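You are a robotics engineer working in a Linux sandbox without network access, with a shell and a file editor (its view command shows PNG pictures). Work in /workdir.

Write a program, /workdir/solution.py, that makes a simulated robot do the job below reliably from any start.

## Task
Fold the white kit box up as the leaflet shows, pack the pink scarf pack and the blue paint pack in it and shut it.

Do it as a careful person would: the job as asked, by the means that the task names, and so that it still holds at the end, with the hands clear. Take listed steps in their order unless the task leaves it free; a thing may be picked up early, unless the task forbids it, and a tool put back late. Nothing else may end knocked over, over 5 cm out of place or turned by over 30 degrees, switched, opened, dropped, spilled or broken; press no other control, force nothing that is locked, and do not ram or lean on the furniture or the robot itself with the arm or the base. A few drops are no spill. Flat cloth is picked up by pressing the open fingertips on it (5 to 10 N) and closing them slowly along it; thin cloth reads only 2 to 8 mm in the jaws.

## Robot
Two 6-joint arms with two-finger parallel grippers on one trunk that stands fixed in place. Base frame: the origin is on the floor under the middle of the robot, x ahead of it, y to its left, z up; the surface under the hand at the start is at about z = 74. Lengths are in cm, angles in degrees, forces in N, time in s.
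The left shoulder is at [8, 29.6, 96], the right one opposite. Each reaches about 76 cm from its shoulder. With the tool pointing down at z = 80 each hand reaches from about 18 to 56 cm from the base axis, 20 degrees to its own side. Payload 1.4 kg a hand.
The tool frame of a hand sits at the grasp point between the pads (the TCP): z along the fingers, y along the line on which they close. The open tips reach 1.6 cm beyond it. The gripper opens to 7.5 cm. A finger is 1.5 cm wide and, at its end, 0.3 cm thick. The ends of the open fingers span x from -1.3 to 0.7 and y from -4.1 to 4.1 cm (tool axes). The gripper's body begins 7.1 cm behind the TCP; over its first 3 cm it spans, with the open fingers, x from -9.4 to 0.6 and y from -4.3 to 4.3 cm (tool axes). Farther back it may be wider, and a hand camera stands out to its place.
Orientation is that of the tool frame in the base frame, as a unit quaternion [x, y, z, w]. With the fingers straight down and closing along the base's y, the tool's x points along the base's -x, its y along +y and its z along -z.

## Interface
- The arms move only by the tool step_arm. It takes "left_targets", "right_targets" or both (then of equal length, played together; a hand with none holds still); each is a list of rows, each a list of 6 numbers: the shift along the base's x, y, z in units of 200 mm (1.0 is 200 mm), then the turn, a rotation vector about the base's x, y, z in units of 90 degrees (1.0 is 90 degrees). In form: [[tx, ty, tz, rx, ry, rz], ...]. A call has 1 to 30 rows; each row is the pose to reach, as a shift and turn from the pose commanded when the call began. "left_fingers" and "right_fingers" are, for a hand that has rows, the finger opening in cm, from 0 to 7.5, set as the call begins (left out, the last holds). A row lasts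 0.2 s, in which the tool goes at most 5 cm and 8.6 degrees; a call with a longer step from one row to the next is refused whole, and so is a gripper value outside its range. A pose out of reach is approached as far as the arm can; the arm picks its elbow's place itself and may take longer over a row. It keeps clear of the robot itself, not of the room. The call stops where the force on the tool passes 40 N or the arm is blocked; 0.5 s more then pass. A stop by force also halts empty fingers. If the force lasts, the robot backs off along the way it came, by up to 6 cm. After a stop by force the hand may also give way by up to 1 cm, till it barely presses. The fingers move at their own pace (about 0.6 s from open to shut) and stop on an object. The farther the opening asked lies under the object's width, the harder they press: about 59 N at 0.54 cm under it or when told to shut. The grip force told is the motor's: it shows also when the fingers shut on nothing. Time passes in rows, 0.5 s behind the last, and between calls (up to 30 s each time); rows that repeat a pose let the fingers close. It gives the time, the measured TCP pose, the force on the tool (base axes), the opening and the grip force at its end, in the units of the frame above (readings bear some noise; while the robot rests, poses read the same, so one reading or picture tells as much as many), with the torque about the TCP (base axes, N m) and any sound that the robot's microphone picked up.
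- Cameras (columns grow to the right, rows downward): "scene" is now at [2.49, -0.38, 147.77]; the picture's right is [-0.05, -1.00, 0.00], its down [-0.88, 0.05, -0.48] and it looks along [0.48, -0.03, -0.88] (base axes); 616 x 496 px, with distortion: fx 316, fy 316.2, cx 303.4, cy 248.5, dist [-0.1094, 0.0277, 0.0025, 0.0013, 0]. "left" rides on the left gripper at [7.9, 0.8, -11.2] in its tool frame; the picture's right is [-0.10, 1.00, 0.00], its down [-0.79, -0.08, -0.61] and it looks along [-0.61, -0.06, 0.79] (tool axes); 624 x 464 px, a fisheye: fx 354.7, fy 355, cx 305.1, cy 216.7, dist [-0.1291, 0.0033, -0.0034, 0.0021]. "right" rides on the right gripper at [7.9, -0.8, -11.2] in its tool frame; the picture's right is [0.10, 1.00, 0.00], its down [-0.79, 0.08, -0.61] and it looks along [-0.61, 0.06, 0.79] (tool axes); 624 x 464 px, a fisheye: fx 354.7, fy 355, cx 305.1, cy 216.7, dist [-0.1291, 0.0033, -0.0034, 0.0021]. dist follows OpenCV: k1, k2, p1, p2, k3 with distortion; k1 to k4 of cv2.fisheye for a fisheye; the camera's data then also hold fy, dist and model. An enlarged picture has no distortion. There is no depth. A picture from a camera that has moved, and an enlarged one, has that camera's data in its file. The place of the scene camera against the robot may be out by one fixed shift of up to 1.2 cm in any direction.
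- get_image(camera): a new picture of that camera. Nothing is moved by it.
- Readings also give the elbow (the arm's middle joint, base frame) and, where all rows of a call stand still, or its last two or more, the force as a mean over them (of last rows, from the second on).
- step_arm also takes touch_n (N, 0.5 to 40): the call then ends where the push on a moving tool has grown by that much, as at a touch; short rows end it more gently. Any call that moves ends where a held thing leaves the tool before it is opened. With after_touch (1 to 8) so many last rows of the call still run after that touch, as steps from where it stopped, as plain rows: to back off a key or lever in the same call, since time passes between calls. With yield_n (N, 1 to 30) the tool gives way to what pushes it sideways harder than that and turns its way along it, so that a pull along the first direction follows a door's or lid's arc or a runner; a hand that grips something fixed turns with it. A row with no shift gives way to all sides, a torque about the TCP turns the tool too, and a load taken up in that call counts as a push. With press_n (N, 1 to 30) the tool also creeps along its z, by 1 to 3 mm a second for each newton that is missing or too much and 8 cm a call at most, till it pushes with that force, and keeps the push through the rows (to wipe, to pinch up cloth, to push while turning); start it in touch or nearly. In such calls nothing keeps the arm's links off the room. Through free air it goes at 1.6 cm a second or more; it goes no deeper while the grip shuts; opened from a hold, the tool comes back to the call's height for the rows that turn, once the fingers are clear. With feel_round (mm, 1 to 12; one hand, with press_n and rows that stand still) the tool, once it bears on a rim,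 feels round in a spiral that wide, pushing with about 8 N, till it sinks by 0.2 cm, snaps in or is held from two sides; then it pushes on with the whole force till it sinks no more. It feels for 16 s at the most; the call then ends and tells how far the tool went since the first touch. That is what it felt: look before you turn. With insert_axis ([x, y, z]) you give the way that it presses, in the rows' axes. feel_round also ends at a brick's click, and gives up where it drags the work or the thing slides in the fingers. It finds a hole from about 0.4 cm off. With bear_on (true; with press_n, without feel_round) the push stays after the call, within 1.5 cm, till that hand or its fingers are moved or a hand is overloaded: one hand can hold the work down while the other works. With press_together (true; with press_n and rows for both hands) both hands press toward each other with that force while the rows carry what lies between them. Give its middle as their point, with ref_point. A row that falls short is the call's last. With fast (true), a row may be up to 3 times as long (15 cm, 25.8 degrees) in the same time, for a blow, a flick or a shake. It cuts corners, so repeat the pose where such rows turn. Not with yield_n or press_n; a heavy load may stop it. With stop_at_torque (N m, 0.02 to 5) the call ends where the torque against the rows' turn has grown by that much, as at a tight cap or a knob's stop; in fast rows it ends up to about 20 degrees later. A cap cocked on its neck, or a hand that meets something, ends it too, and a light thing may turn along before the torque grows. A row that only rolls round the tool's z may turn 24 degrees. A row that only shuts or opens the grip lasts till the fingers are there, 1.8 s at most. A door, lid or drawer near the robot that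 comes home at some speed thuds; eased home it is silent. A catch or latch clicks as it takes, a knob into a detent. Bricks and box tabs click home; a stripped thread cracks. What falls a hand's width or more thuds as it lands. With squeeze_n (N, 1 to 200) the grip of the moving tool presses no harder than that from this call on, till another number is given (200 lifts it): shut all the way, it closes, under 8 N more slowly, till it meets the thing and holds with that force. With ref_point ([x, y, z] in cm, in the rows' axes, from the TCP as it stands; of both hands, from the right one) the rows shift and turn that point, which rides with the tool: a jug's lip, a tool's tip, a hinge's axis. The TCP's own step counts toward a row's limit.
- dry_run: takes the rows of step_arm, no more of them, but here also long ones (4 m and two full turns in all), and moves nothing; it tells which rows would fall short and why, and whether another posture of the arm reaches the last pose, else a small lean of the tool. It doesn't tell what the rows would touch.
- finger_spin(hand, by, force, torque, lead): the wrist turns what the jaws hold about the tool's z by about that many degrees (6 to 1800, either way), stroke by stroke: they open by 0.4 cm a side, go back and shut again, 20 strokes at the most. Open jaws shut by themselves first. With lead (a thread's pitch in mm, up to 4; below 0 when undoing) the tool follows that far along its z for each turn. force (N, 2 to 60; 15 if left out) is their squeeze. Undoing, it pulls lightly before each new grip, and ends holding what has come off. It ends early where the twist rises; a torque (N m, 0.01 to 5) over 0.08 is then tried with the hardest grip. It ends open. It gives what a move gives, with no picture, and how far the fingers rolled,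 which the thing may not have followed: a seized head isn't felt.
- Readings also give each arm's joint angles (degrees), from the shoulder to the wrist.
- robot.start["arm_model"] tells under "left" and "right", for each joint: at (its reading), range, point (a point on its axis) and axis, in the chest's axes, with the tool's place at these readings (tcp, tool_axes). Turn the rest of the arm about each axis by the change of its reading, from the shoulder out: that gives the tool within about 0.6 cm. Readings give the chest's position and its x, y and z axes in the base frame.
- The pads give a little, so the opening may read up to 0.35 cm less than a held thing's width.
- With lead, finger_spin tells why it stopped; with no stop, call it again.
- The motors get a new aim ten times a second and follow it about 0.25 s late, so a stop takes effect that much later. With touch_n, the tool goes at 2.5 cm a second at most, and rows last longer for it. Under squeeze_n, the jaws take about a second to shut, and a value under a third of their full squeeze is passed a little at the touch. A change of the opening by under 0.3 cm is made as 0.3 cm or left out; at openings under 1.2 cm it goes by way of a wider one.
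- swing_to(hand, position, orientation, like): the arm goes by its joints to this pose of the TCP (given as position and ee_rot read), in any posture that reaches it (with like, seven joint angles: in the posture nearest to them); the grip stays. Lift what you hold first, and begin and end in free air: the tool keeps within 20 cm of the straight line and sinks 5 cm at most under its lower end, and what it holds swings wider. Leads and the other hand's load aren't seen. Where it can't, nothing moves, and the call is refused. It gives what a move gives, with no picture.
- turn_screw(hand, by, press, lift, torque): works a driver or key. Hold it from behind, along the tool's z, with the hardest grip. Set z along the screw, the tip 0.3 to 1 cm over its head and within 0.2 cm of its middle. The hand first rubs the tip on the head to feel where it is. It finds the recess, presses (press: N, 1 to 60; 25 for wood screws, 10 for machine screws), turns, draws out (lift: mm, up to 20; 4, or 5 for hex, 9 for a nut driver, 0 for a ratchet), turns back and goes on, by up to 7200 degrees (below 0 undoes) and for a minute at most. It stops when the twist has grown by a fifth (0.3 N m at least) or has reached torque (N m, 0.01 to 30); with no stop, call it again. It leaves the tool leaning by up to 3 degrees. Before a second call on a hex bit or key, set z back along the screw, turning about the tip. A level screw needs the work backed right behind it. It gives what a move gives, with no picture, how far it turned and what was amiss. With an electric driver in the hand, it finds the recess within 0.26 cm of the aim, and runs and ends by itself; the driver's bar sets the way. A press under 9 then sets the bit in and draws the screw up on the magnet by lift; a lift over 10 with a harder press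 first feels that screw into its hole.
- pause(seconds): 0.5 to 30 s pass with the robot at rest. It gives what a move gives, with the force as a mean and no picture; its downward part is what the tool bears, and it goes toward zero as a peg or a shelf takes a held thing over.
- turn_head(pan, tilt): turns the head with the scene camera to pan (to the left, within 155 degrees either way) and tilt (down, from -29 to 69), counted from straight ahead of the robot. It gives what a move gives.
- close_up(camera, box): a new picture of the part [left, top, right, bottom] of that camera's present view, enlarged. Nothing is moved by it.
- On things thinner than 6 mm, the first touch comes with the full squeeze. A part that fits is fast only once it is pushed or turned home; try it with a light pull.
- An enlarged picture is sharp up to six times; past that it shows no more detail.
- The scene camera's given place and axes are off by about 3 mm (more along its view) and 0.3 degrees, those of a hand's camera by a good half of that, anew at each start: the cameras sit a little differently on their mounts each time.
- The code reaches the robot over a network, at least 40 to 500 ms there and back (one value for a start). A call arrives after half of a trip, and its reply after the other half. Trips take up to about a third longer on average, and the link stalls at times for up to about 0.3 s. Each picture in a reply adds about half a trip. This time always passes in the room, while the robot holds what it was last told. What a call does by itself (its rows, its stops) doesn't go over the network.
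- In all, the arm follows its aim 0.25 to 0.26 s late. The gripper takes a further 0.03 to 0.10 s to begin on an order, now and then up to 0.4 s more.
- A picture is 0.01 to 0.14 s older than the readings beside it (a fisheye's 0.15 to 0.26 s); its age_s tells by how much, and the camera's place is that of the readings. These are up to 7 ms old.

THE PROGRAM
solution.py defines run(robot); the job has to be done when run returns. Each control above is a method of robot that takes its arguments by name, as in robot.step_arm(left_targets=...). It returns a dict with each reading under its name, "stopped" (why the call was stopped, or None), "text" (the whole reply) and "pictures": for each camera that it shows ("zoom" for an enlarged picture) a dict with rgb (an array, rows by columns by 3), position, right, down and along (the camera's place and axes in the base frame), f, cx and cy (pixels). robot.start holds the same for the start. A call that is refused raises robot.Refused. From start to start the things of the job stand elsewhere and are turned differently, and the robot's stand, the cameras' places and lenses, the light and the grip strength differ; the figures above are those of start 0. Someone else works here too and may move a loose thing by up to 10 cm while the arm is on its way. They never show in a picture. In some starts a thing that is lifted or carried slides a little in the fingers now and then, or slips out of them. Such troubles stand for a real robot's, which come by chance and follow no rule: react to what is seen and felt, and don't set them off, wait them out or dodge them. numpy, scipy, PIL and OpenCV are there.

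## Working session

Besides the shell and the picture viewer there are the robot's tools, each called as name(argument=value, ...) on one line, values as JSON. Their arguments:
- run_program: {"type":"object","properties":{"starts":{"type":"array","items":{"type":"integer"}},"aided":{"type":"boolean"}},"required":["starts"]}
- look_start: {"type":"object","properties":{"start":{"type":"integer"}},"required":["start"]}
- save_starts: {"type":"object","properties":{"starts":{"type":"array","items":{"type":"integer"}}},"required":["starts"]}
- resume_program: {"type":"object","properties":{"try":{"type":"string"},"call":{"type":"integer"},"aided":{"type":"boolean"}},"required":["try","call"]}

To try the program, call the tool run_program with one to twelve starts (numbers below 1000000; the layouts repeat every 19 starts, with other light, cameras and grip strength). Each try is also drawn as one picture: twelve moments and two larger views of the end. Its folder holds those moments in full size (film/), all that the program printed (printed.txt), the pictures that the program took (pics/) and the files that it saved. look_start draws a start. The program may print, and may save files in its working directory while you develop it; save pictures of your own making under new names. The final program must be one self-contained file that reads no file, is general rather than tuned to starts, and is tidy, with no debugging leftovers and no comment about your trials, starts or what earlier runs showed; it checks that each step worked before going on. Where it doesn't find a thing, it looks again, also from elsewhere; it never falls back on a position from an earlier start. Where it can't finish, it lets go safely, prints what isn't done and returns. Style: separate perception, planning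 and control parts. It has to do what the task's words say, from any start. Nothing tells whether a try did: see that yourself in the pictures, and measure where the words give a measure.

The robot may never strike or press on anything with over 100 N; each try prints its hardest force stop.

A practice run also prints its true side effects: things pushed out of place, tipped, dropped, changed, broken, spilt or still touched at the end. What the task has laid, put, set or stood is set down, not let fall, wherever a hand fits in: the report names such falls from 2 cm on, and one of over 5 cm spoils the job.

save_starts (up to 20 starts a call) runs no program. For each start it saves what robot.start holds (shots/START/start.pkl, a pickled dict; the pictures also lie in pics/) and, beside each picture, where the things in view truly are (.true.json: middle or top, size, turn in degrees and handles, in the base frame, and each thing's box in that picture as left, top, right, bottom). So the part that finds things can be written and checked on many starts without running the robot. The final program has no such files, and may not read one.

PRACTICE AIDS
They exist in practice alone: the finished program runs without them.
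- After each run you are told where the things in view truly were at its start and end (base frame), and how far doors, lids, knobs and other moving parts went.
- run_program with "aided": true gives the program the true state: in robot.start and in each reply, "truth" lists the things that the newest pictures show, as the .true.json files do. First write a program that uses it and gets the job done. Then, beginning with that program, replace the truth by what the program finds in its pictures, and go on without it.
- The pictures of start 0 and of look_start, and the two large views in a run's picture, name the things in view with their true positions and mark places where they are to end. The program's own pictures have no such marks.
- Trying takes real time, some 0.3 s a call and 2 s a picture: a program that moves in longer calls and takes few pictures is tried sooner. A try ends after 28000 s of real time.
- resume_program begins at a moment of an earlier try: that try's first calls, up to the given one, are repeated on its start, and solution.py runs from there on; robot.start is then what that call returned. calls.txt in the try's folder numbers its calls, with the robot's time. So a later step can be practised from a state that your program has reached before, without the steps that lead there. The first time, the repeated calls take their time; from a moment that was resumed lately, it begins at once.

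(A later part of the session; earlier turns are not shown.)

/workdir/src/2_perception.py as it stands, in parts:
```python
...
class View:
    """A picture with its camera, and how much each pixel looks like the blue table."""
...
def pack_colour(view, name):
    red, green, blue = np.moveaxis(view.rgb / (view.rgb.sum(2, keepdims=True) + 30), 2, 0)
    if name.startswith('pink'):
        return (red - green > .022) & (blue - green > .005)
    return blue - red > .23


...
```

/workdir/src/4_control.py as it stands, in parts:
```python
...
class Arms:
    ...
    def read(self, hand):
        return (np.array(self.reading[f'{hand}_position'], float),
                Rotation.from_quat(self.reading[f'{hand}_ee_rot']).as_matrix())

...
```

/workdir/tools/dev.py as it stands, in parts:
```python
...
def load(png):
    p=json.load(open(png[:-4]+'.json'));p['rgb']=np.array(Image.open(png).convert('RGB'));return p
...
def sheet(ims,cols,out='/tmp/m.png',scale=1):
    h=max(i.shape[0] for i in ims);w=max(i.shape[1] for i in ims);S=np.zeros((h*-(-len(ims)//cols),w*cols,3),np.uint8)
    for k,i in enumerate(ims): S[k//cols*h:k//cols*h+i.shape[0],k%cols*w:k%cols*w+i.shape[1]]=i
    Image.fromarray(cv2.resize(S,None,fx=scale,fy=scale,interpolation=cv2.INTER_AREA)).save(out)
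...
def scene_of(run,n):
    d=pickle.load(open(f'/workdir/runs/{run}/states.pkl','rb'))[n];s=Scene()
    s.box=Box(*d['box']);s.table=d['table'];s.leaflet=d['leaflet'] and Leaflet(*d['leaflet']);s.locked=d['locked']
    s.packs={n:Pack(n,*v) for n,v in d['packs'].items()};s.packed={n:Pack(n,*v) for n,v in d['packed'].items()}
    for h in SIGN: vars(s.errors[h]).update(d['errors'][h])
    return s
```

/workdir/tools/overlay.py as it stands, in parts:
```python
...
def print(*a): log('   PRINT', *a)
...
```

```bash
cd /workdir; cat > /tmp/d10.py <<'EOF'
exec(open('/workdir/tools/dev.py').read())
ims=[]
for run,n in (('091_start3',470),('093_start5',429)):
    fs=sorted(glob.glob(f'/workdir/runs/{run}/pics/*left.png')+glob.glob(f'/workdir/runs/{run}/pics/*right.png'))
    best=[f for f in fs if pack_colour(View(load(f)),'pink').sum()>4000][:2];print(best)
    for f in best:
        v=View(load(f));im=v.picture['rgb'].copy();m=ndimage.binary_opening(pack_colour(v,'pink'),iterations=2);im[m^ndimage.binary_erosion(m)]=(0,255,0);ims.append(im)
sheet(ims,2,scale=.8)
EOF
python3 /tmp/d10.py
```

```text
['/workdir/runs/091_start3/pics/029_left.png', '/workdir/runs/091_start3/pics/036_left.png']
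['/workdir/runs/093_start5/pics/013_left.png', '/workdir/runs/093_start5/pics/015_left.png']
```

View /tmp/m.png

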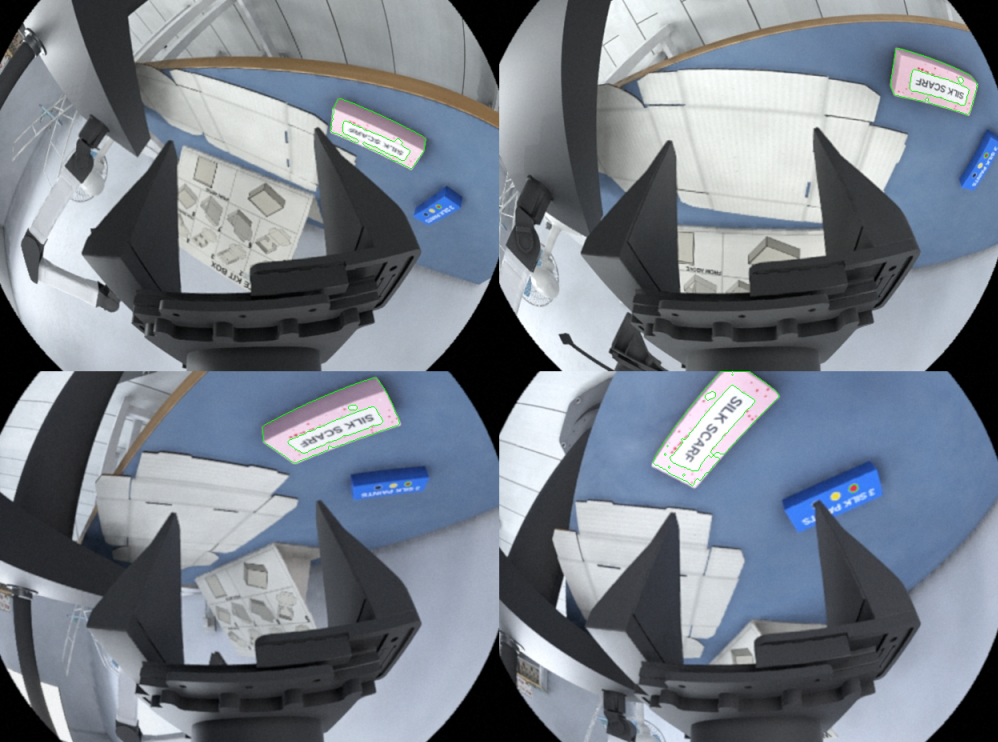

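```bash
cd /workdir; cat > /tmp/d10.py <<'EOF'
exec(open('/workdir/tools/dev.py').read())
ims=[]
for run,n in (('091_start3',480),('093_start5',439)):
    S=pickle.load(open(f'/workdir/runs/{run}/states.pkl','rb'));n=min(S,key=lambda k:abs(k-n));s=scene_of(run,n);pack=s.packs['pink scarf pack']
    fs=sorted(glob.glob(f'/workdir/runs/{run}/pics/*left.png'))
    fs=[f for f in fs if int(f.split('/')[-1][:3])>60];print(n,[f[-12:] for f in fs])
    for f in fs[:2]:
        p=load(f);v=View(p,white=S[n]['white']['left']);im=v.picture['rgb'].copy();m=ndimage.binary_opening(pack_colour(v,'pink'),iterations=2);im[m^ndimage.binary_erosion(m)]=(0,255,0);ims.append(im)
sheet(ims,2,scale=.8)
EOF
python3 /tmp/d10.py
```

```text
480 ['523_left.png', '533_left.png', '550_left.png', '576_left.png']
439 ['482_left.png', '492_left.png', '508_left.png', '520_left.png']
```

View /tmp/m.png

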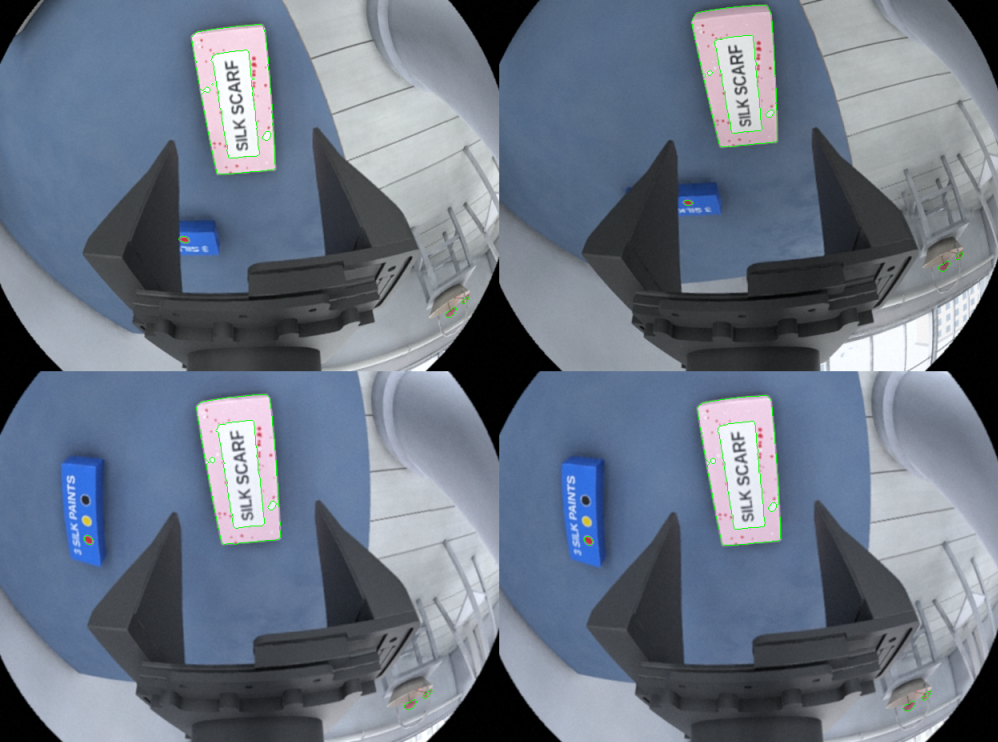

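```bash
cd /workdir; wc -l src/*; cat src/5_steps.py
```

```text
   465 src/1_model.py
   442 src/2_perception.py
   278 src/3_planning.py
   361 src/4_control.py
  1063 src/5_steps.py
  2609 total


# ============================================================================= steps of the job

Progress = namedtuple('Progress', 'box locked packed tries')


def leaning(lean, flip, pitch):
    """Tool axes that close along u, with the fingers tipped toward u by lean."""
    return rot(-Y, lean) @ down(-90 * flip, pitch)


def spring_back(angle):
    """Where a crease comes to rest after it has been bent this far."""
    return .67 * angle - 11


def spare_box(ways, box, without=()):
    """Makes those ways dearer in which the hand would brush raised parts of the box."""
    points = box.local(box.rim(1.2, without))
    for way in ways:
        tcp, axes = stacked(way.poses)
        way.cost += 12 * max(0, .5 - hand_gap(tcp + axes @ TIP, axes, way.opening, points).min())
    return ways


class Step:
    """A piece of the job: its ways, its motions, what should come of it and what has to be measured after it."""
    pack = None

    def roles(self, scene, box, hand):
        """For each part that the other hand plays: its ways, and the key poses of the step that go with it."""
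        return []

    def rate(self, scene, box, ways, places):
        """The ease of these ways (columns), were the box at each of the places (rows)."""
        return scene.rate(ways, places)

    def outcome(self, progress):
        return progress._replace(box=progress.box.folded(self.folds(progress.box)))

    def folds(self, box):
        return {}

    def doubts(self, box):
        return []


class HeldStep(Step):
    """A step during which the other hand holds the blank down with its shut fingertips."""

    def roles(self, scene, box, hand):
        ways, points = [], np.r_[box.rim(1.2), scene.loose_points()]
        angles = np.array(list(itertools.product((-15, 0, 15, 30, 42), range(-45, 46, 15), range(-105, 106, 30))))
        costs = .3 * (abs(angles[:, 0] - 10) + abs(angles[:, 1])) + .04 * abs(angles[:, 2])
        for spot in self.spots(box):
            point = np.r_[spot, CARD]
            tip = box.world(point)
            axes = down(atan(*(tip - shoulder(hand))[1::-1]), angles[:, 0], angles[:, 1]) @ rot(Z, angles[:, 2])
            tips, near = np.tile(tip, (len(axes), 1)), points[norm(points - tip) < 18]
            gap = np.minimum(hand_gap(tips, axes, 0, near), hand_gap(tips + 3 * Z, axes, 0, near))
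            usable = (gap > .5) & (scene.ease(hand, tips + 8 * Z - axes @ TIP, axes) > FAIR)
            ways += [Way(hand, [Pose(point, box.axes.T @ axes[k], -13 * Z)], costs[k] + 8 * max(0, 1.5 - gap[k]), point)
                     for k in np.flatnonzero(usable)]
        return [(ways, slice(None))]

    def perform(self, eyes, way):
        box, press = eyes.scene.box, way.helpers[0].poses[0]
        holder, hand, spot = Hand(eyes, OTHER[way.hand], box), Hand(eyes, way.hand, box), pushing(press, NO_FORCE)
        holder.approach(raised(spot, 8), 0)
        holder.go([raised(spot, .8), raised(spot, -.25)], step=2)
        holder.go(press._replace(point=holder.tip()), step=1)
        self.work(hand, way, box)
        hand.park()
        holder.go([spot, raised(spot, 8)], step=2)


# -------------------------------------------------------------------- panels that lie on the table

class Straddle:
    """Poses of a hand whose fingers stand on both sides of a crease and close across it."""

    def __init__(self, hinge, away, length, flip, pitch, shift):
        self.length, self.flip, self.pitch, self.out, self.along = length, flip, pitch, heading(away), heading(away - 90)
        self.origin, self.upright = np.r_[hinge, 0] - shift * flip * self.along, down(away - 90 * flip, pitch)
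        self.corner = max(.7 * sin(pitch), -1.3 * sin(pitch))        # how far a tipped finger's corner hangs down

    def pose(self, out, up, roll=0., push=0., opening=0.):
        """The inner fingertip so far out from the crease and so high, the hand rolled inward and pushing down."""
        return Pose(self.origin + out * self.out + (up + self.corner) * Z, rot(self.along, roll) @ self.upright,
                    -push * Z, TIP - self.flip * opening / 2 * Y)

    def feet(self):
        return [self.origin - 2 * self.out, self.origin + (self.length + 1.5) * self.out]

    def seat(self, hand, angle, inset, squeeze, push, least):
        """Sets one fingertip inside the crease and draws the other along the table against the panel's edge."""
        span = self.length * cos(angle) + inset
        opening = min(7.4, span + 1)
        hand.approach(self.pose(-inset - .2, 7, opening=opening), opening)
        hand.go(self.pose(-inset - .2, 1.2, opening=opening), step=2.5)
        hand.go(self.pose(-inset - .2, 0, opening=opening), step=.5, wait=1)
        hand.go(centred(self.pose(-inset - .2, .2, -1, push, opening)), step=1.2)
        hand.go(centred(self.pose(-inset, .2, -1, push, span + .1)), least, squeeze_n=squeeze, wait=7)

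    def pinch(self, hand, angle, inset):
        """Takes a raised panel upright between the fingers; gives the fingertips' distance from the crease."""
        radius = max(self.length * (1 - sin(angle)), self.length / 2)
        if angle > 45:
            astride = self.pose(radius * cos(angle), radius * sin(angle))
            hand.approach(raised(astride, 5), 4.5)
            hand.go(astride, step=2)
            hand.go(self.pose(0, .2 + radius, 0, 2), 0, squeeze_n=50, wait=5)
        else:
            self.seat(hand, angle, inset, 10, 8, 0)
            rise = radius / (1 - sin(angle))
            hand.go([self.pose(self.length / 2 * cos(a), .2 + rise * (sin(a) - sin(angle)), 0, 2)
                     for a in np.linspace(angle, 90, 4)[1:]], 0, squeeze_n=50, wait=3)
        hand.expect_grip(.1, .8)
        return radius


class CreaseStep(Step):
    """A step on the crease of a side, the wall top, the flap or a wing."""
    LENGTHS = {'side': 4.98, 'top': 5.5, 'flap': 4.17, 'wing': 4.17}
    SHIFTS = {'side': (0, -3, 3), 'top': (0, -1.5, 1.5), 'flap': (0, -3, 3), 'wing': (0, -1.5, 1.5)}

    def __init__(self, name):
        self.name, self.kind = name, name.split()[-1]

    def ways(self, scene, box):
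        ways, panel = [], PANELS[self.name]
        for flip, pitch, shift in itertools.product((1, -1), range(-15, 31, 5), self.SHIFTS[self.kind]):
            straddle = Straddle(panel.hinge, panel.away, self.LENGTHS[self.kind], flip, pitch, shift)
            ways += [Way(hand, self.key_poses(straddle), .6 * abs(pitch) + abs(shift), straddle.feet(), straddle=straddle)
                     for hand in SIGN]
        return spare_box(ways, box, carried_by(self.name))

    def doubts(self, box):
        return [angles_of(self.name)]


class Lift(CreaseStep):
    """Prises a panel off the table: holds it by its edge and rolls over the inner fingertip."""
    ROLL, PUSH = 48, 18

    def __init__(self, name):
        super().__init__(name)
        self.inset = min(1.4, 6.45 - self.LENGTHS[self.kind])
        self.expected = 15 if self.kind == 'top' else 28

    def __str__(self):
        return f'lift the {self.name}'

    def key_poses(self, straddle):
        places = (-self.inset, .2), (-self.inset, 7), (-self.inset, .2, self.ROLL, 15)
        return [straddle.pose(*place, opening=7.4) for place in places]

    def folds(self, box):
        return {self.name: self.expected}

    def perform(self, eyes, way):
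        hand, straddle = Hand(eyes, way.hand, eyes.scene.box), way.straddle
        straddle.seat(hand, hand.frame[self.name], self.inset, 14, self.PUSH, straddle.length - .7)
        opening = hand.opening()
        out = (hand.tip() - straddle.origin) @ straddle.out - opening / 2
        top = self.ROLL
        if opening < self.inset + straddle.length * cos(self.ROLL):        # it stands already, or the squeeze alone has lifted it
            top, self.expected = 0, 50
        hand.go([straddle.pose(out, .2, roll, self.PUSH, opening - roll / 80) for roll in np.linspace(0, top, 5)[1:]],
                step=10, swing=25, fast=True)
        hand.go(straddle.pose(out, .3, top, 4, hand.opening()))
        hand.go(straddle.pose(out, .5, top, 0, 7.4), 7.4, wait=1)
        hand.go([straddle.pose(out - .5, 3, .8 * top, 0, 7.4), straddle.pose(out - 1, 7, 0, 0, 7.4)])


class Overfold(CreaseStep):
    """Pinches a lifted panel and bends it past upright, so that it springs back less."""

    def __init__(self, name, beyond):
        super().__init__(name)
        self.beyond = beyond

    def __str__(self):
        return f'fold the {self.name} up'

    def key_poses(self, straddle):
        return [straddle.pose(-.6, .2, opening=6), straddle.pose(-.6, 7, opening=6), self.arc(straddle, 2.5, self.beyond)]

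    def arc(self, straddle, radius, roll):
        return straddle.pose(-radius * sin(roll), CARD / 2 + radius * cos(roll), roll, 2)

    def folds(self, box):
        return {self.name: spring_back(90 + self.beyond)}

    def perform(self, eyes, way):
        hand, straddle = Hand(eyes, way.hand, eyes.scene.box), way.straddle
        radius = straddle.pinch(hand, hand.frame[self.name], .4)
        arc = [self.arc(straddle, radius, roll) for roll in np.linspace(0, self.beyond, 8)]
        hand.go(arc)
        hand.dwell()
        hand.go(arc[::-1])
        hand.grip(2.5)
        hand.go(straddle.pose(.2, 8))


class FoldAstride(CreaseStep):
    """Bends a standing panel far over onto its neighbour, which one fingertip holds down."""
    INSET, PUSH = 4.6, 18

    def __init__(self, name):
        super().__init__(name)
        # A side's ears meet the front and back walls on the way, so it takes more force and goes less far.
        self.top, self.radius, self.firm = (149, 3.3, 1) if self.kind == 'side' else (156, 2.9, 0)

    def __str__(self):
        return f'crease the {self.name}'

    def stance(self, straddle, angle):
        """Roll and opening with which the outer finger bears on the panel at this angle."""
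        def across(radius, angle):
            return radius * heading(angle) + CARD / 2 * heading(angle - 90) + [self.INSET, -CARD / 2, 0]

        tip = across(self.radius, max(angle, 122))
        roll = atan(tip[1], tip[0])
        if angle >= 122:
            return roll, norm(tip)
        roll = np.interp(angle, (68, 122), (4, roll))
        return roll, across(straddle.length, angle) @ heading(roll)

    def key_poses(self, straddle):
        return [straddle.pose(-self.INSET, .25, 8, 0, 7), straddle.pose(-self.INSET, 7, 4, 0, 7),
                self.bearing(straddle, 135, self.firm)]

    def bearing(self, straddle, angle, firm):
        roll, opening = self.stance(straddle, angle)
        return pushing(straddle.pose(-self.INSET, .25, roll, 0, opening), -(self.PUSH + 4 * firm) * Z - 6 * firm * straddle.out)

    def folds(self, box):
        return {self.name: 87}

    def perform(self, eyes, way):
        hand, straddle, start = Hand(eyes, way.hand, eyes.scene.box), way.straddle, eyes.scene.box[self.name]
        roll, opening = self.stance(straddle, start)
        opening = min(7.4, opening + .8)
        hand.approach(straddle.pose(-self.INSET, 7, roll / 2, 0, opening), opening)
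        hand.go(straddle.pose(-self.INSET, 1.2, roll, 0, opening), step=2)
        hand.go(straddle.pose(-self.INSET, .1, roll, 0, opening), step=.5, wait=1)
        hand.go(straddle.pose(-self.INSET, .25, roll, self.PUSH, opening), step=1.2)
        for angle in np.linspace(start, self.top, int((self.top - start) / 12) + 2)[1:]:
            firm = self.firm * np.interp(angle, (130, self.top), (0, 1))
            hand.go(self.bearing(straddle, angle, firm), self.stance(straddle, angle)[1] - .1, step=1.5, squeeze_n=25 + 15 * firm)
        hand.dwell()
        for angle in np.linspace(self.top, 88, 4)[1:]:
            roll, opening = self.stance(straddle, angle)
            hand.go(straddle.pose(-self.INSET, .25, roll, self.PUSH / 2, opening), opening + .3)
        hand.go(straddle.pose(-self.INSET, .5, roll, 0, opening + 1), opening + 1)
        hand.go(straddle.pose(-self.INSET, 7, roll / 2, 0, opening + 1))


# ----------------------------------------------------------------------------------------- ears

class FoldEar(HeldStep):
    """Pinches an ear of a raised side from above and swings it inward."""

    def __init__(self, name, top):
        self.name, self.top, self.side = name, top, PANELS[name].parent
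        self.corner = np.array([PANELS[name].hinge[0], PANELS[self.side].hinge[1], CARD / 2])

    def __str__(self):
        return f'fold the {self.name} in' if self.top < 130 else f'crease the {self.name}'

    def pose(self, flip, pitch, angle, wall):
        (front, side, _), (radius, height) = np.sign(self.corner), (3.4, 2.4) if flip > 0 else (4.4, 2.8)
        lean, bearing = rot(X, side * (wall - 90)), 90 - 90 * front - front * side * angle
        return Pose(self.corner + lean @ (radius * heading(bearing) + height * Z), lean @ down(bearing + 90 - 90 * flip, pitch))

    def swing(self, flip, pitch, start, wall, count):
        """Poses that take the ear in and, with it, the side upright."""
        return [self.pose(flip, pitch, angle, np.interp(angle, (0, 90), (wall, 90)))
                for angle in np.linspace(start, self.top, count)]

    def ways(self, scene, box):
        ways, wall = [], min(box[self.side] + 4, 90)
        for flip, pitch, lead in itertools.product((1, -1), (-15, 0, 15, 30), (0, 20, 40)):
            start = box[self.name] + lead
            if (flip > 0 or pitch >= 0) and start < self.top - 20:
                rest = max(spring_back(self.top) + 3, start)
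                astride = self.pose(flip, pitch, start, wall)._replace(point=self.pose(flip, pitch, start - lead / 2, wall).point)
                poses = [astride, raised(astride, 4.5), *self.swing(flip, pitch, start, wall, 4),
                         raised(self.pose(flip, pitch, rest, wall), 4.5)]
                ways += [Way(hand, poses, .2 * abs(pitch) + .3 * lead + 4 * (flip < 0), opening=4,
                             flip=flip, pitch=pitch, lead=lead, rest=rest, wall=wall) for hand in SIGN]
        return ways

    def spots(self, box):
        spots = list(itertools.product((-1, 2), (-2, 2))) + list(itertools.product((-26, -21, -16), (-6, 0, 6)))
        if self.corner[0] < 0 and box['front wall'] < 5:
            spots += list(itertools.product((11.5, 16) if curl(box) < 5 else (11.5,), (-6, 0, 6)))
        return [spot for spot in spots if norm(self.corner[:2] - spot) > 12]

    def folds(self, box):
        return {self.name: spring_back(self.top)}

    def doubts(self, box):
        return [angles_of(self.name)]

    def work(self, hand, way, box):
        start, wall, stance = box[self.name] + way.lead, way.wall, (way.flip, way.pitch)
        hand.approach(way.poses[1], 4 + way.lead / 13)
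        hand.go(way.poses[0], step=2)
        hand.go(self.pose(*stance, start, wall), 0, squeeze_n=40, wait=6)
< truncated lines 320-760 >
...)
        hand.go(carry(start), 0, squeeze_n=30, wait=6)
        hand.expect_grip(.1, .8)
        hand.go([carry(angle, 3) for angle in np.linspace(start, self.TOP, 7)[1:]], step=2)
        hand.dwell()
        hand.go([carry(angle) for angle in np.linspace(self.TOP, 24, 5)[1:]], step=2)
        hand.grip(3)
        hand.go(drawn_back(carry(24), 5), step=2)
        hand.park()
        holder.go(fork.clamp(), 3, wait=2)
        holder.go(raised(fork.clamp(), 5))


class ShutLid(LidStep):
    """Swings the lid over from behind, while the other hand guides the flap in behind the front wall."""
    SWING = ((52, 18), (60, 22), (68, 24), (78, 26), (88, 28), (90, 30))

    def __str__(self):
        return 'shut the lid'

    def feet(self, v):
        return [np.zeros(3), 7 * X]

    def hook(self, flip, pitch, v, wall, lid, lean, depth, gap=0.):
        """Shut fingers laid behind the lid's far crease, reaching so deep past it."""
        axes = leaning(lean, flip, pitch)
        return Pose(on_lid(wall, lid, LID + .1, -.1) + v * Y + depth * rising(lean - 90) - (.7 + gap) * rising(lean), axes)

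    def push(self, flip, pitch, v, wall, lid, force=0.):
        return Pose(on_lid(wall, lid, 11, -.35) + v * Y, leaning(28, flip, pitch), force * rising(90 - wall - lid))

    def key_poses(self, box, flip, pitch, v):
        wall, lid = box['back wall'], box['lid']
        return ([self.hook(flip, pitch, v, wall, lid, 12, depth, 2) for depth in (-6, 3.2)]
                + [self.hook(flip, pitch, v, 44, 14, 28, 4.2)]
                + [self.push(flip, pitch, v, *angles) for angles in ((68, 24), (90, 30), (90, 63), (90, 79), (90, 90))])

    def fork_poses(self, fork):
        return ([raised(fork.clamp(), 5)] + [fork.clamp()] * 4
                + [fork.ramp(45), fork.ramp(17), drawn_back(fork.ramp(24), 7)])

    def folds(self, box):
        return {'back wall': 89, 'lid': 92, 'flap': 88}

    def perform(self, eyes, way):
        box, fork, stance = eyes.scene.box, way.helpers[0].fork, (way.flip, way.pitch, way.v)
        guide, hand = Hand(eyes, OTHER[way.hand], box), Hand(eyes, way.hand, box)

        def together(lid, force, pose, opening=None, **options):
            eyes.arms.move({hand.name: [self.push(*stance, 90, lid, force)], guide.name: [pose]}, {guide.name: opening},
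                           box, swing=4, **options)

        wall, lid = box['back wall'], box['lid']
        fork.take(guide)
        hand.approach(self.hook(*stance, wall, lid, 12, -6, 2), 0)
        hand.go(self.hook(*stance, wall, lid, 12, 3.2, 2), step=2.5)
        hand.go(self.hook(*stance, wall, lid, 20, 3.2), step=1)
        hand.go([self.hook(*stance, wall + (44 - wall) * k, lid + (14 - lid) * k, 20 + 8 * k, 3.2 + k)
                 for k in (.25, .5, .75, 1)], step=1.5)
        hand.go([self.push(*stance, *angles, 1.3) for angles in self.SWING], step=1.5)
        guide.go(fork.clamp(), 1.5, wait=2)
        guide.go([fork.ramp(lean, -X) for lean in (10, 25)], fork.opening(25), step=1.5, swing=5)
        guide.go(fork.ramp(45, -X), fork.opening(45), step=1.5, swing=5)
        hand.go([self.push(*stance, 90, lid, 2) for lid in (40, 50, 62)], step=1.5)
        for lid, force, lean in ((63, 2, 30), (65, 2, 15), (72, 4, 17), (79, 4, 24)):
            together(lid, force, fork.ramp(lean, -3 * X), fork.opening(lean), step=1, wait=1, squeeze_n=10)
        together(84, 5, drawn_back(fork.ramp(24), 2.5), step=.5)
        guide.go(drawn_back(fork.ramp(24), 7))
        hand.go(self.push(*stance, 90, 90, 10), step=1)
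        hand.dwell()
        hand.go([self.push(*stance, 90, 90), raised(self.push(*stance, 90, 90), 6)], step=1)


# ------------------------------------------------------------------------------ sliding the box

class Slide(Step):
    """Slides the box to a place where the hands reach what comes next."""

    def __str__(self):
        return 'slide the box'

    def ways(self, scene, box):
        grips = []
        for (side, sign), u, yaw, pitch in itertools.product(SIDES.items(), (-4, 0, 4), (0, 180), (-15, 0, 15, 30)):
            lean = rot(X, sign * (box[f'{side} side'] - 90))
            if box[f'{side} side'] > 60:
                grips.append((Pose(np.array([u, sign * HALF_WIDTH, CARD / 2]) + 2.8 * lean[:, 2], lean @ down(yaw, pitch)),
                              .2 * abs(pitch) + .4 * abs(u), 3.5))
        if scene.locked:
            grips += [(Fork(flip, pitch, v).clamp(), .2 * abs(pitch) + .4 * abs(v), 3.5)
                      for flip, pitch, v in itertools.product((1, -1), (-15, 0, 15, 30), (-3, 0, 3))]
        ways = [Way(hand, [pose, raised(pose, 5)], cost, opening=opening) for pose, cost, opening in grips for hand in SIGN]
        if not scene.packed:
            presses = [Way(hand, [pose, raised(pose, 7)], 12 + .3 * abs(pitch), pose.point, 7.4)
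                       for hand, u, yaw, pitch in itertools.product(SIGN, (-4, 0), range(0, 360, 30), (0, 15))
                       for pose in [Pose(np.array([u, 0, CARD]), down(yaw, pitch))]]
            ways += [way for way in spare_box(presses, box) if way.cost < 17]
        return ways

    def way_to(self, scene, grips, place, least):
        """The best of these grips that can be kept all the way to the place."""
        box = scene.box
        path = np.linspace([box.x, box.y, box.yaw], place, 7)
        for grip, ease in zip(grips, scene.rate(grips, path).min(0)):
            tcp, axes = stacked([in_world(box.at(*stop), grip.poses[0]) for stop in path])
            if (ease >= least and abs(np.diff(scene.joints(grip.hand, tcp, axes), axis=0)).max() < 60
                    and hand_gap(tcp + axes @ TIP, axes, grip.opening, scene.loose_points()).min() > 1):
                grip.path = path
                return grip
        return None

    def perform(self, eyes, way):
        scene, grip, pressed = eyes.scene, way.poses[0], way.opening > 7
        hand, stops = Hand(eyes, way.hand, scene.box), [scene.box.at(*stop) for stop in way.path]
        hand.approach(way.poses[1], way.opening)
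        hand.go(grip, step=2)
        if pressed:
            hand.go(pushing(grip, -8 * Z), step=1)
            drag = 2.5 * unit(stops[-1].world(grip.point) - stops[0].world(grip.point))
            path = [pushing(in_world(stop, grip), drag - 8 * Z) for stop in stops]
        else:
            hand.grip(0, 40, 6)
            hand.expect_grip(.1, 1.4)
            path = [in_world(stop, raised(grip, .2)) for stop in stops]
        hand.frame = scene.box = stops[-1]
        eyes.arms.move({way.hand: path}, step=1.5, swing=3)
        hand.go(grip, step=1)
        hand.grip(way.opening)
        hand.go(way.poses[1])


# ====================================================================================== the job

def due_steps(progress):
    """The steps that may be done next, in the leaflet's order; none when the box is packed and shut."""
    box = progress.box

    def first_of(*stages):
        return next((steps for steps in stages if steps), [])

    def stand(name, least, beyond):
        """A panel is lifted till it can be pinched; what has been tried often gives way to the other."""
        lift, overfold = Lift(name), Overfold(name, beyond)
        enough = np.clip(18 + 8 * progress.tries[str(overfold)] - 3 * max(progress.tries[str(lift)] - 2, 0), 8, 45)
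        return [] if box[name] >= least else [overfold if box[name] >= enough else lift]

    def short_of_square(step):
        """The step, if its crease is short of square; the oftener it has been tried, the less is asked."""
        return [step] if box[step.name] < 85 - progress.tries[str(step)] else []

    def square(name, least, beyond):
        return stand(name, least, beyond) or short_of_square(FoldAstride(name))

    def side(name):
        free = max(box[NAMES[k]] for k in carried_by(name)[1:]) < 30
        return square(name, 68, 48) if free else stand(name, 58, 48)

    def ears(end):
        steps = []
        for name in (f'{side} {end} ear' for side in SIDES):
            steps += [FoldEar(name, 114)] if box[name] < 45 else short_of_square(FoldEar(name, 150))
        return steps

    pressed = progress.tries[str(LockFront())]
    if not progress.locked:
        if box['front wall'] > 84 and curl(box) > 150 and pressed <= progress.tries[str(RollFront())]:
            return [LockFront()]
        if box['front wall'] + curl(box) > 66:
            return [RollFront()]
        lift = [Lift('wall top')] if front_edge(box)[2] < .8 else []
        return first_of(side('right side') + side('left side'), ears('back') + (lift or ears('front')), [RaiseFront()])
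    if not pressed:
        return [LockFront()]
    if box['back wall'] > 83 and box['back wall'] + box['lid'] > 174:
        return []
    if on_lid(box['back wall'], box['lid'], LID)[2] > 3.5 and len(progress.packed) == len(PACK_SIZES):
        return [ShutLid()]
    return first_of(ears('back'), [PutPack(name) for name in PACK_SIZES if name not in progress.packed],
                    stand('flap', 52, 32) + square('right wing', 55, 32) + square('left wing', 55, 32), [RaiseLid()])


class Job:
    """Looks, chooses the next step, does it and looks again, till the box is shut."""
    TRIES = 9

    def __init__(self, robot):
        self.robot, self.scene = robot, Scene()
        self.arms = Arms(robot, self.scene)
        self.eyes = Eyes(self.arms)
        self.tries, self.last = Counter(), None

    def progress(self):
        return Progress(self.scene.box, self.scene.locked, frozenset(self.scene.packed), self.tries)

    def agenda(self, step):
        """This step and those that should follow, each with the box as it should be by then."""
        progress, agenda = self.progress(), []
        while step and len(agenda) < 12:
            agenda.append((step, progress.box))
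            progress = step.outcome(progress)
            step = next(iter(due_steps(progress)), None)
        return agenda

    def at_once(self, scene, steps, least):
        """The first of these steps for which there is a way with the box where it is, and that way."""
        return next(((step, way) for step in steps for way in [scene.choose(step, scene.box, least)] if way), None)

    def after_slide(self, scene, steps, least):
        """A slide of the box that allows one of these steps, and its way."""
        slide = Slide()
        return next(((slide, way) for step in sorted(steps, key=lambda step: isinstance(step, DrawPack))
                     for way in [scene.better_place(self.agenda(step), slide, least)] if way), None)

    def after_clearing(self, scene, steps, least):
        """The drawing aside of a pack that hinders these steps or the slide that they need, and its way."""
        others = [name for name in scene.packs if all(step.pack != name for step in steps)]
        for names in [[name] for name in others] + [others] * (len(others) > 1):
            cleared = scene.without(names)
            found = self.at_once(cleared, steps, least) or self.after_slide(cleared, steps, least)
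            if found:
                needed = found[1].needed(scene.box)
                found = self.at_once(scene, [DrawPack(name, needed) for name in names], FAIR)
            if found:
                return found
        return None

    def plan(self, steps):
        """One of these steps with a way of doing it, or else a move of the box or a pack that allows one."""
        means = self.at_once, self.after_slide, self.after_clearing
        options = list(itertools.product((GOOD, FAIR), means))
        if isinstance(self.last, Slide):
            options.insert(1, options.pop(len(means)))
        wanted = [step for put in steps for step in (DrawPack(put.pack), put)] if steps[0].pack else steps
        for least, mean in options:
            found = mean(self.scene, wanted, least)
            if found:
                return found
        raise Trouble(f'no way was found to {steps[0]}')

    def clear_hands(self):
        """Takes both hands off the work, the higher one first."""
        hands = sorted(SIGN, key=lambda hand: -self.arms.pose(hand).point[2])
        for hand in hands * 2:
            with suppress(Retry, self.robot.Refused):
                self.arms.withdraw(hand)
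        return all(self.arms.parked.values())

    def prepare(self):
        for hand in SIGN:
            self.arms.park(hand)
        self.eyes.survey()
        for hand in SIGN:
            for _ in range(3):
                before = self.scene.box
                calibrated = self.eyes.calibrate(hand)
                self.eyes.look(before)
                if calibrated and norm(self.scene.box.rim() - before.rim()).max() < .5:
                    break
            else:
                raise Trouble(f'the {hand} arm could not be calibrated')

    def attempt(self, step, way):
        """Does a step and measures what came of it."""
        scene, before, folds, failed = self.scene, self.scene.box, {}, False
        try:
            step.perform(self.eyes, way)
            folds = step.outcome(self.progress()).box.angles
            for hand in SIGN:
                self.arms.park(hand)
        except (Retry, self.robot.Refused) as reason:
            print(f'{step}: {reason}; looking again')
            failed = True
            if not self.clear_hands():
                raise Trouble('the hands could not be drawn back') from reason
        if not scene.locked and self.arms.clicks() >= TABS:
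            scene.locked = True
            self.eyes.look(scene.box.folded(LOCKED))
        else:
            self.eyes.look(scene.box.folded(folds), step.doubts(scene.box))
        gains = [scene.box[name] - before[name] for name in step.folds(before)]
        if norm(scene.box.origin - before.origin) + .3 * abs(scene.box.yaw - before.yaw) > 2:
            scene.failures.clear()
        elif failed or gains and sum(gains) < 1:
            scene.failures.append((str(step), way))

    def finish(self):
        while True:
            steps = due_steps(self.progress())
            if not steps:
                return
            if steps[0].pack or (self.last and self.last.pack):
                self.eyes.look_at_packs()
                steps = due_steps(self.progress())
            step, way = self.plan(steps)
            self.tries[str(step)] += 1
            if self.tries[str(step)] > self.TRIES * (1 + isinstance(step, Slide)):
                raise Trouble(f'could not {step}')
            self.attempt(step, way)
            self.last = step


def run(robot):
    job = Job(robot)
    try:
        job.prepare()
        job.finish()
        print('The box is folded, packed and shut.')
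    except (Trouble, Retry, robot.Refused) as trouble:
        job.clear_hands()
        left = [str(step) for step, _ in job.agenda(due_steps(job.progress())[0])] if job.scene.box else ['the whole job']
        print(f'Stopped: {trouble}. Not done: {", ".join(left)}.')
```

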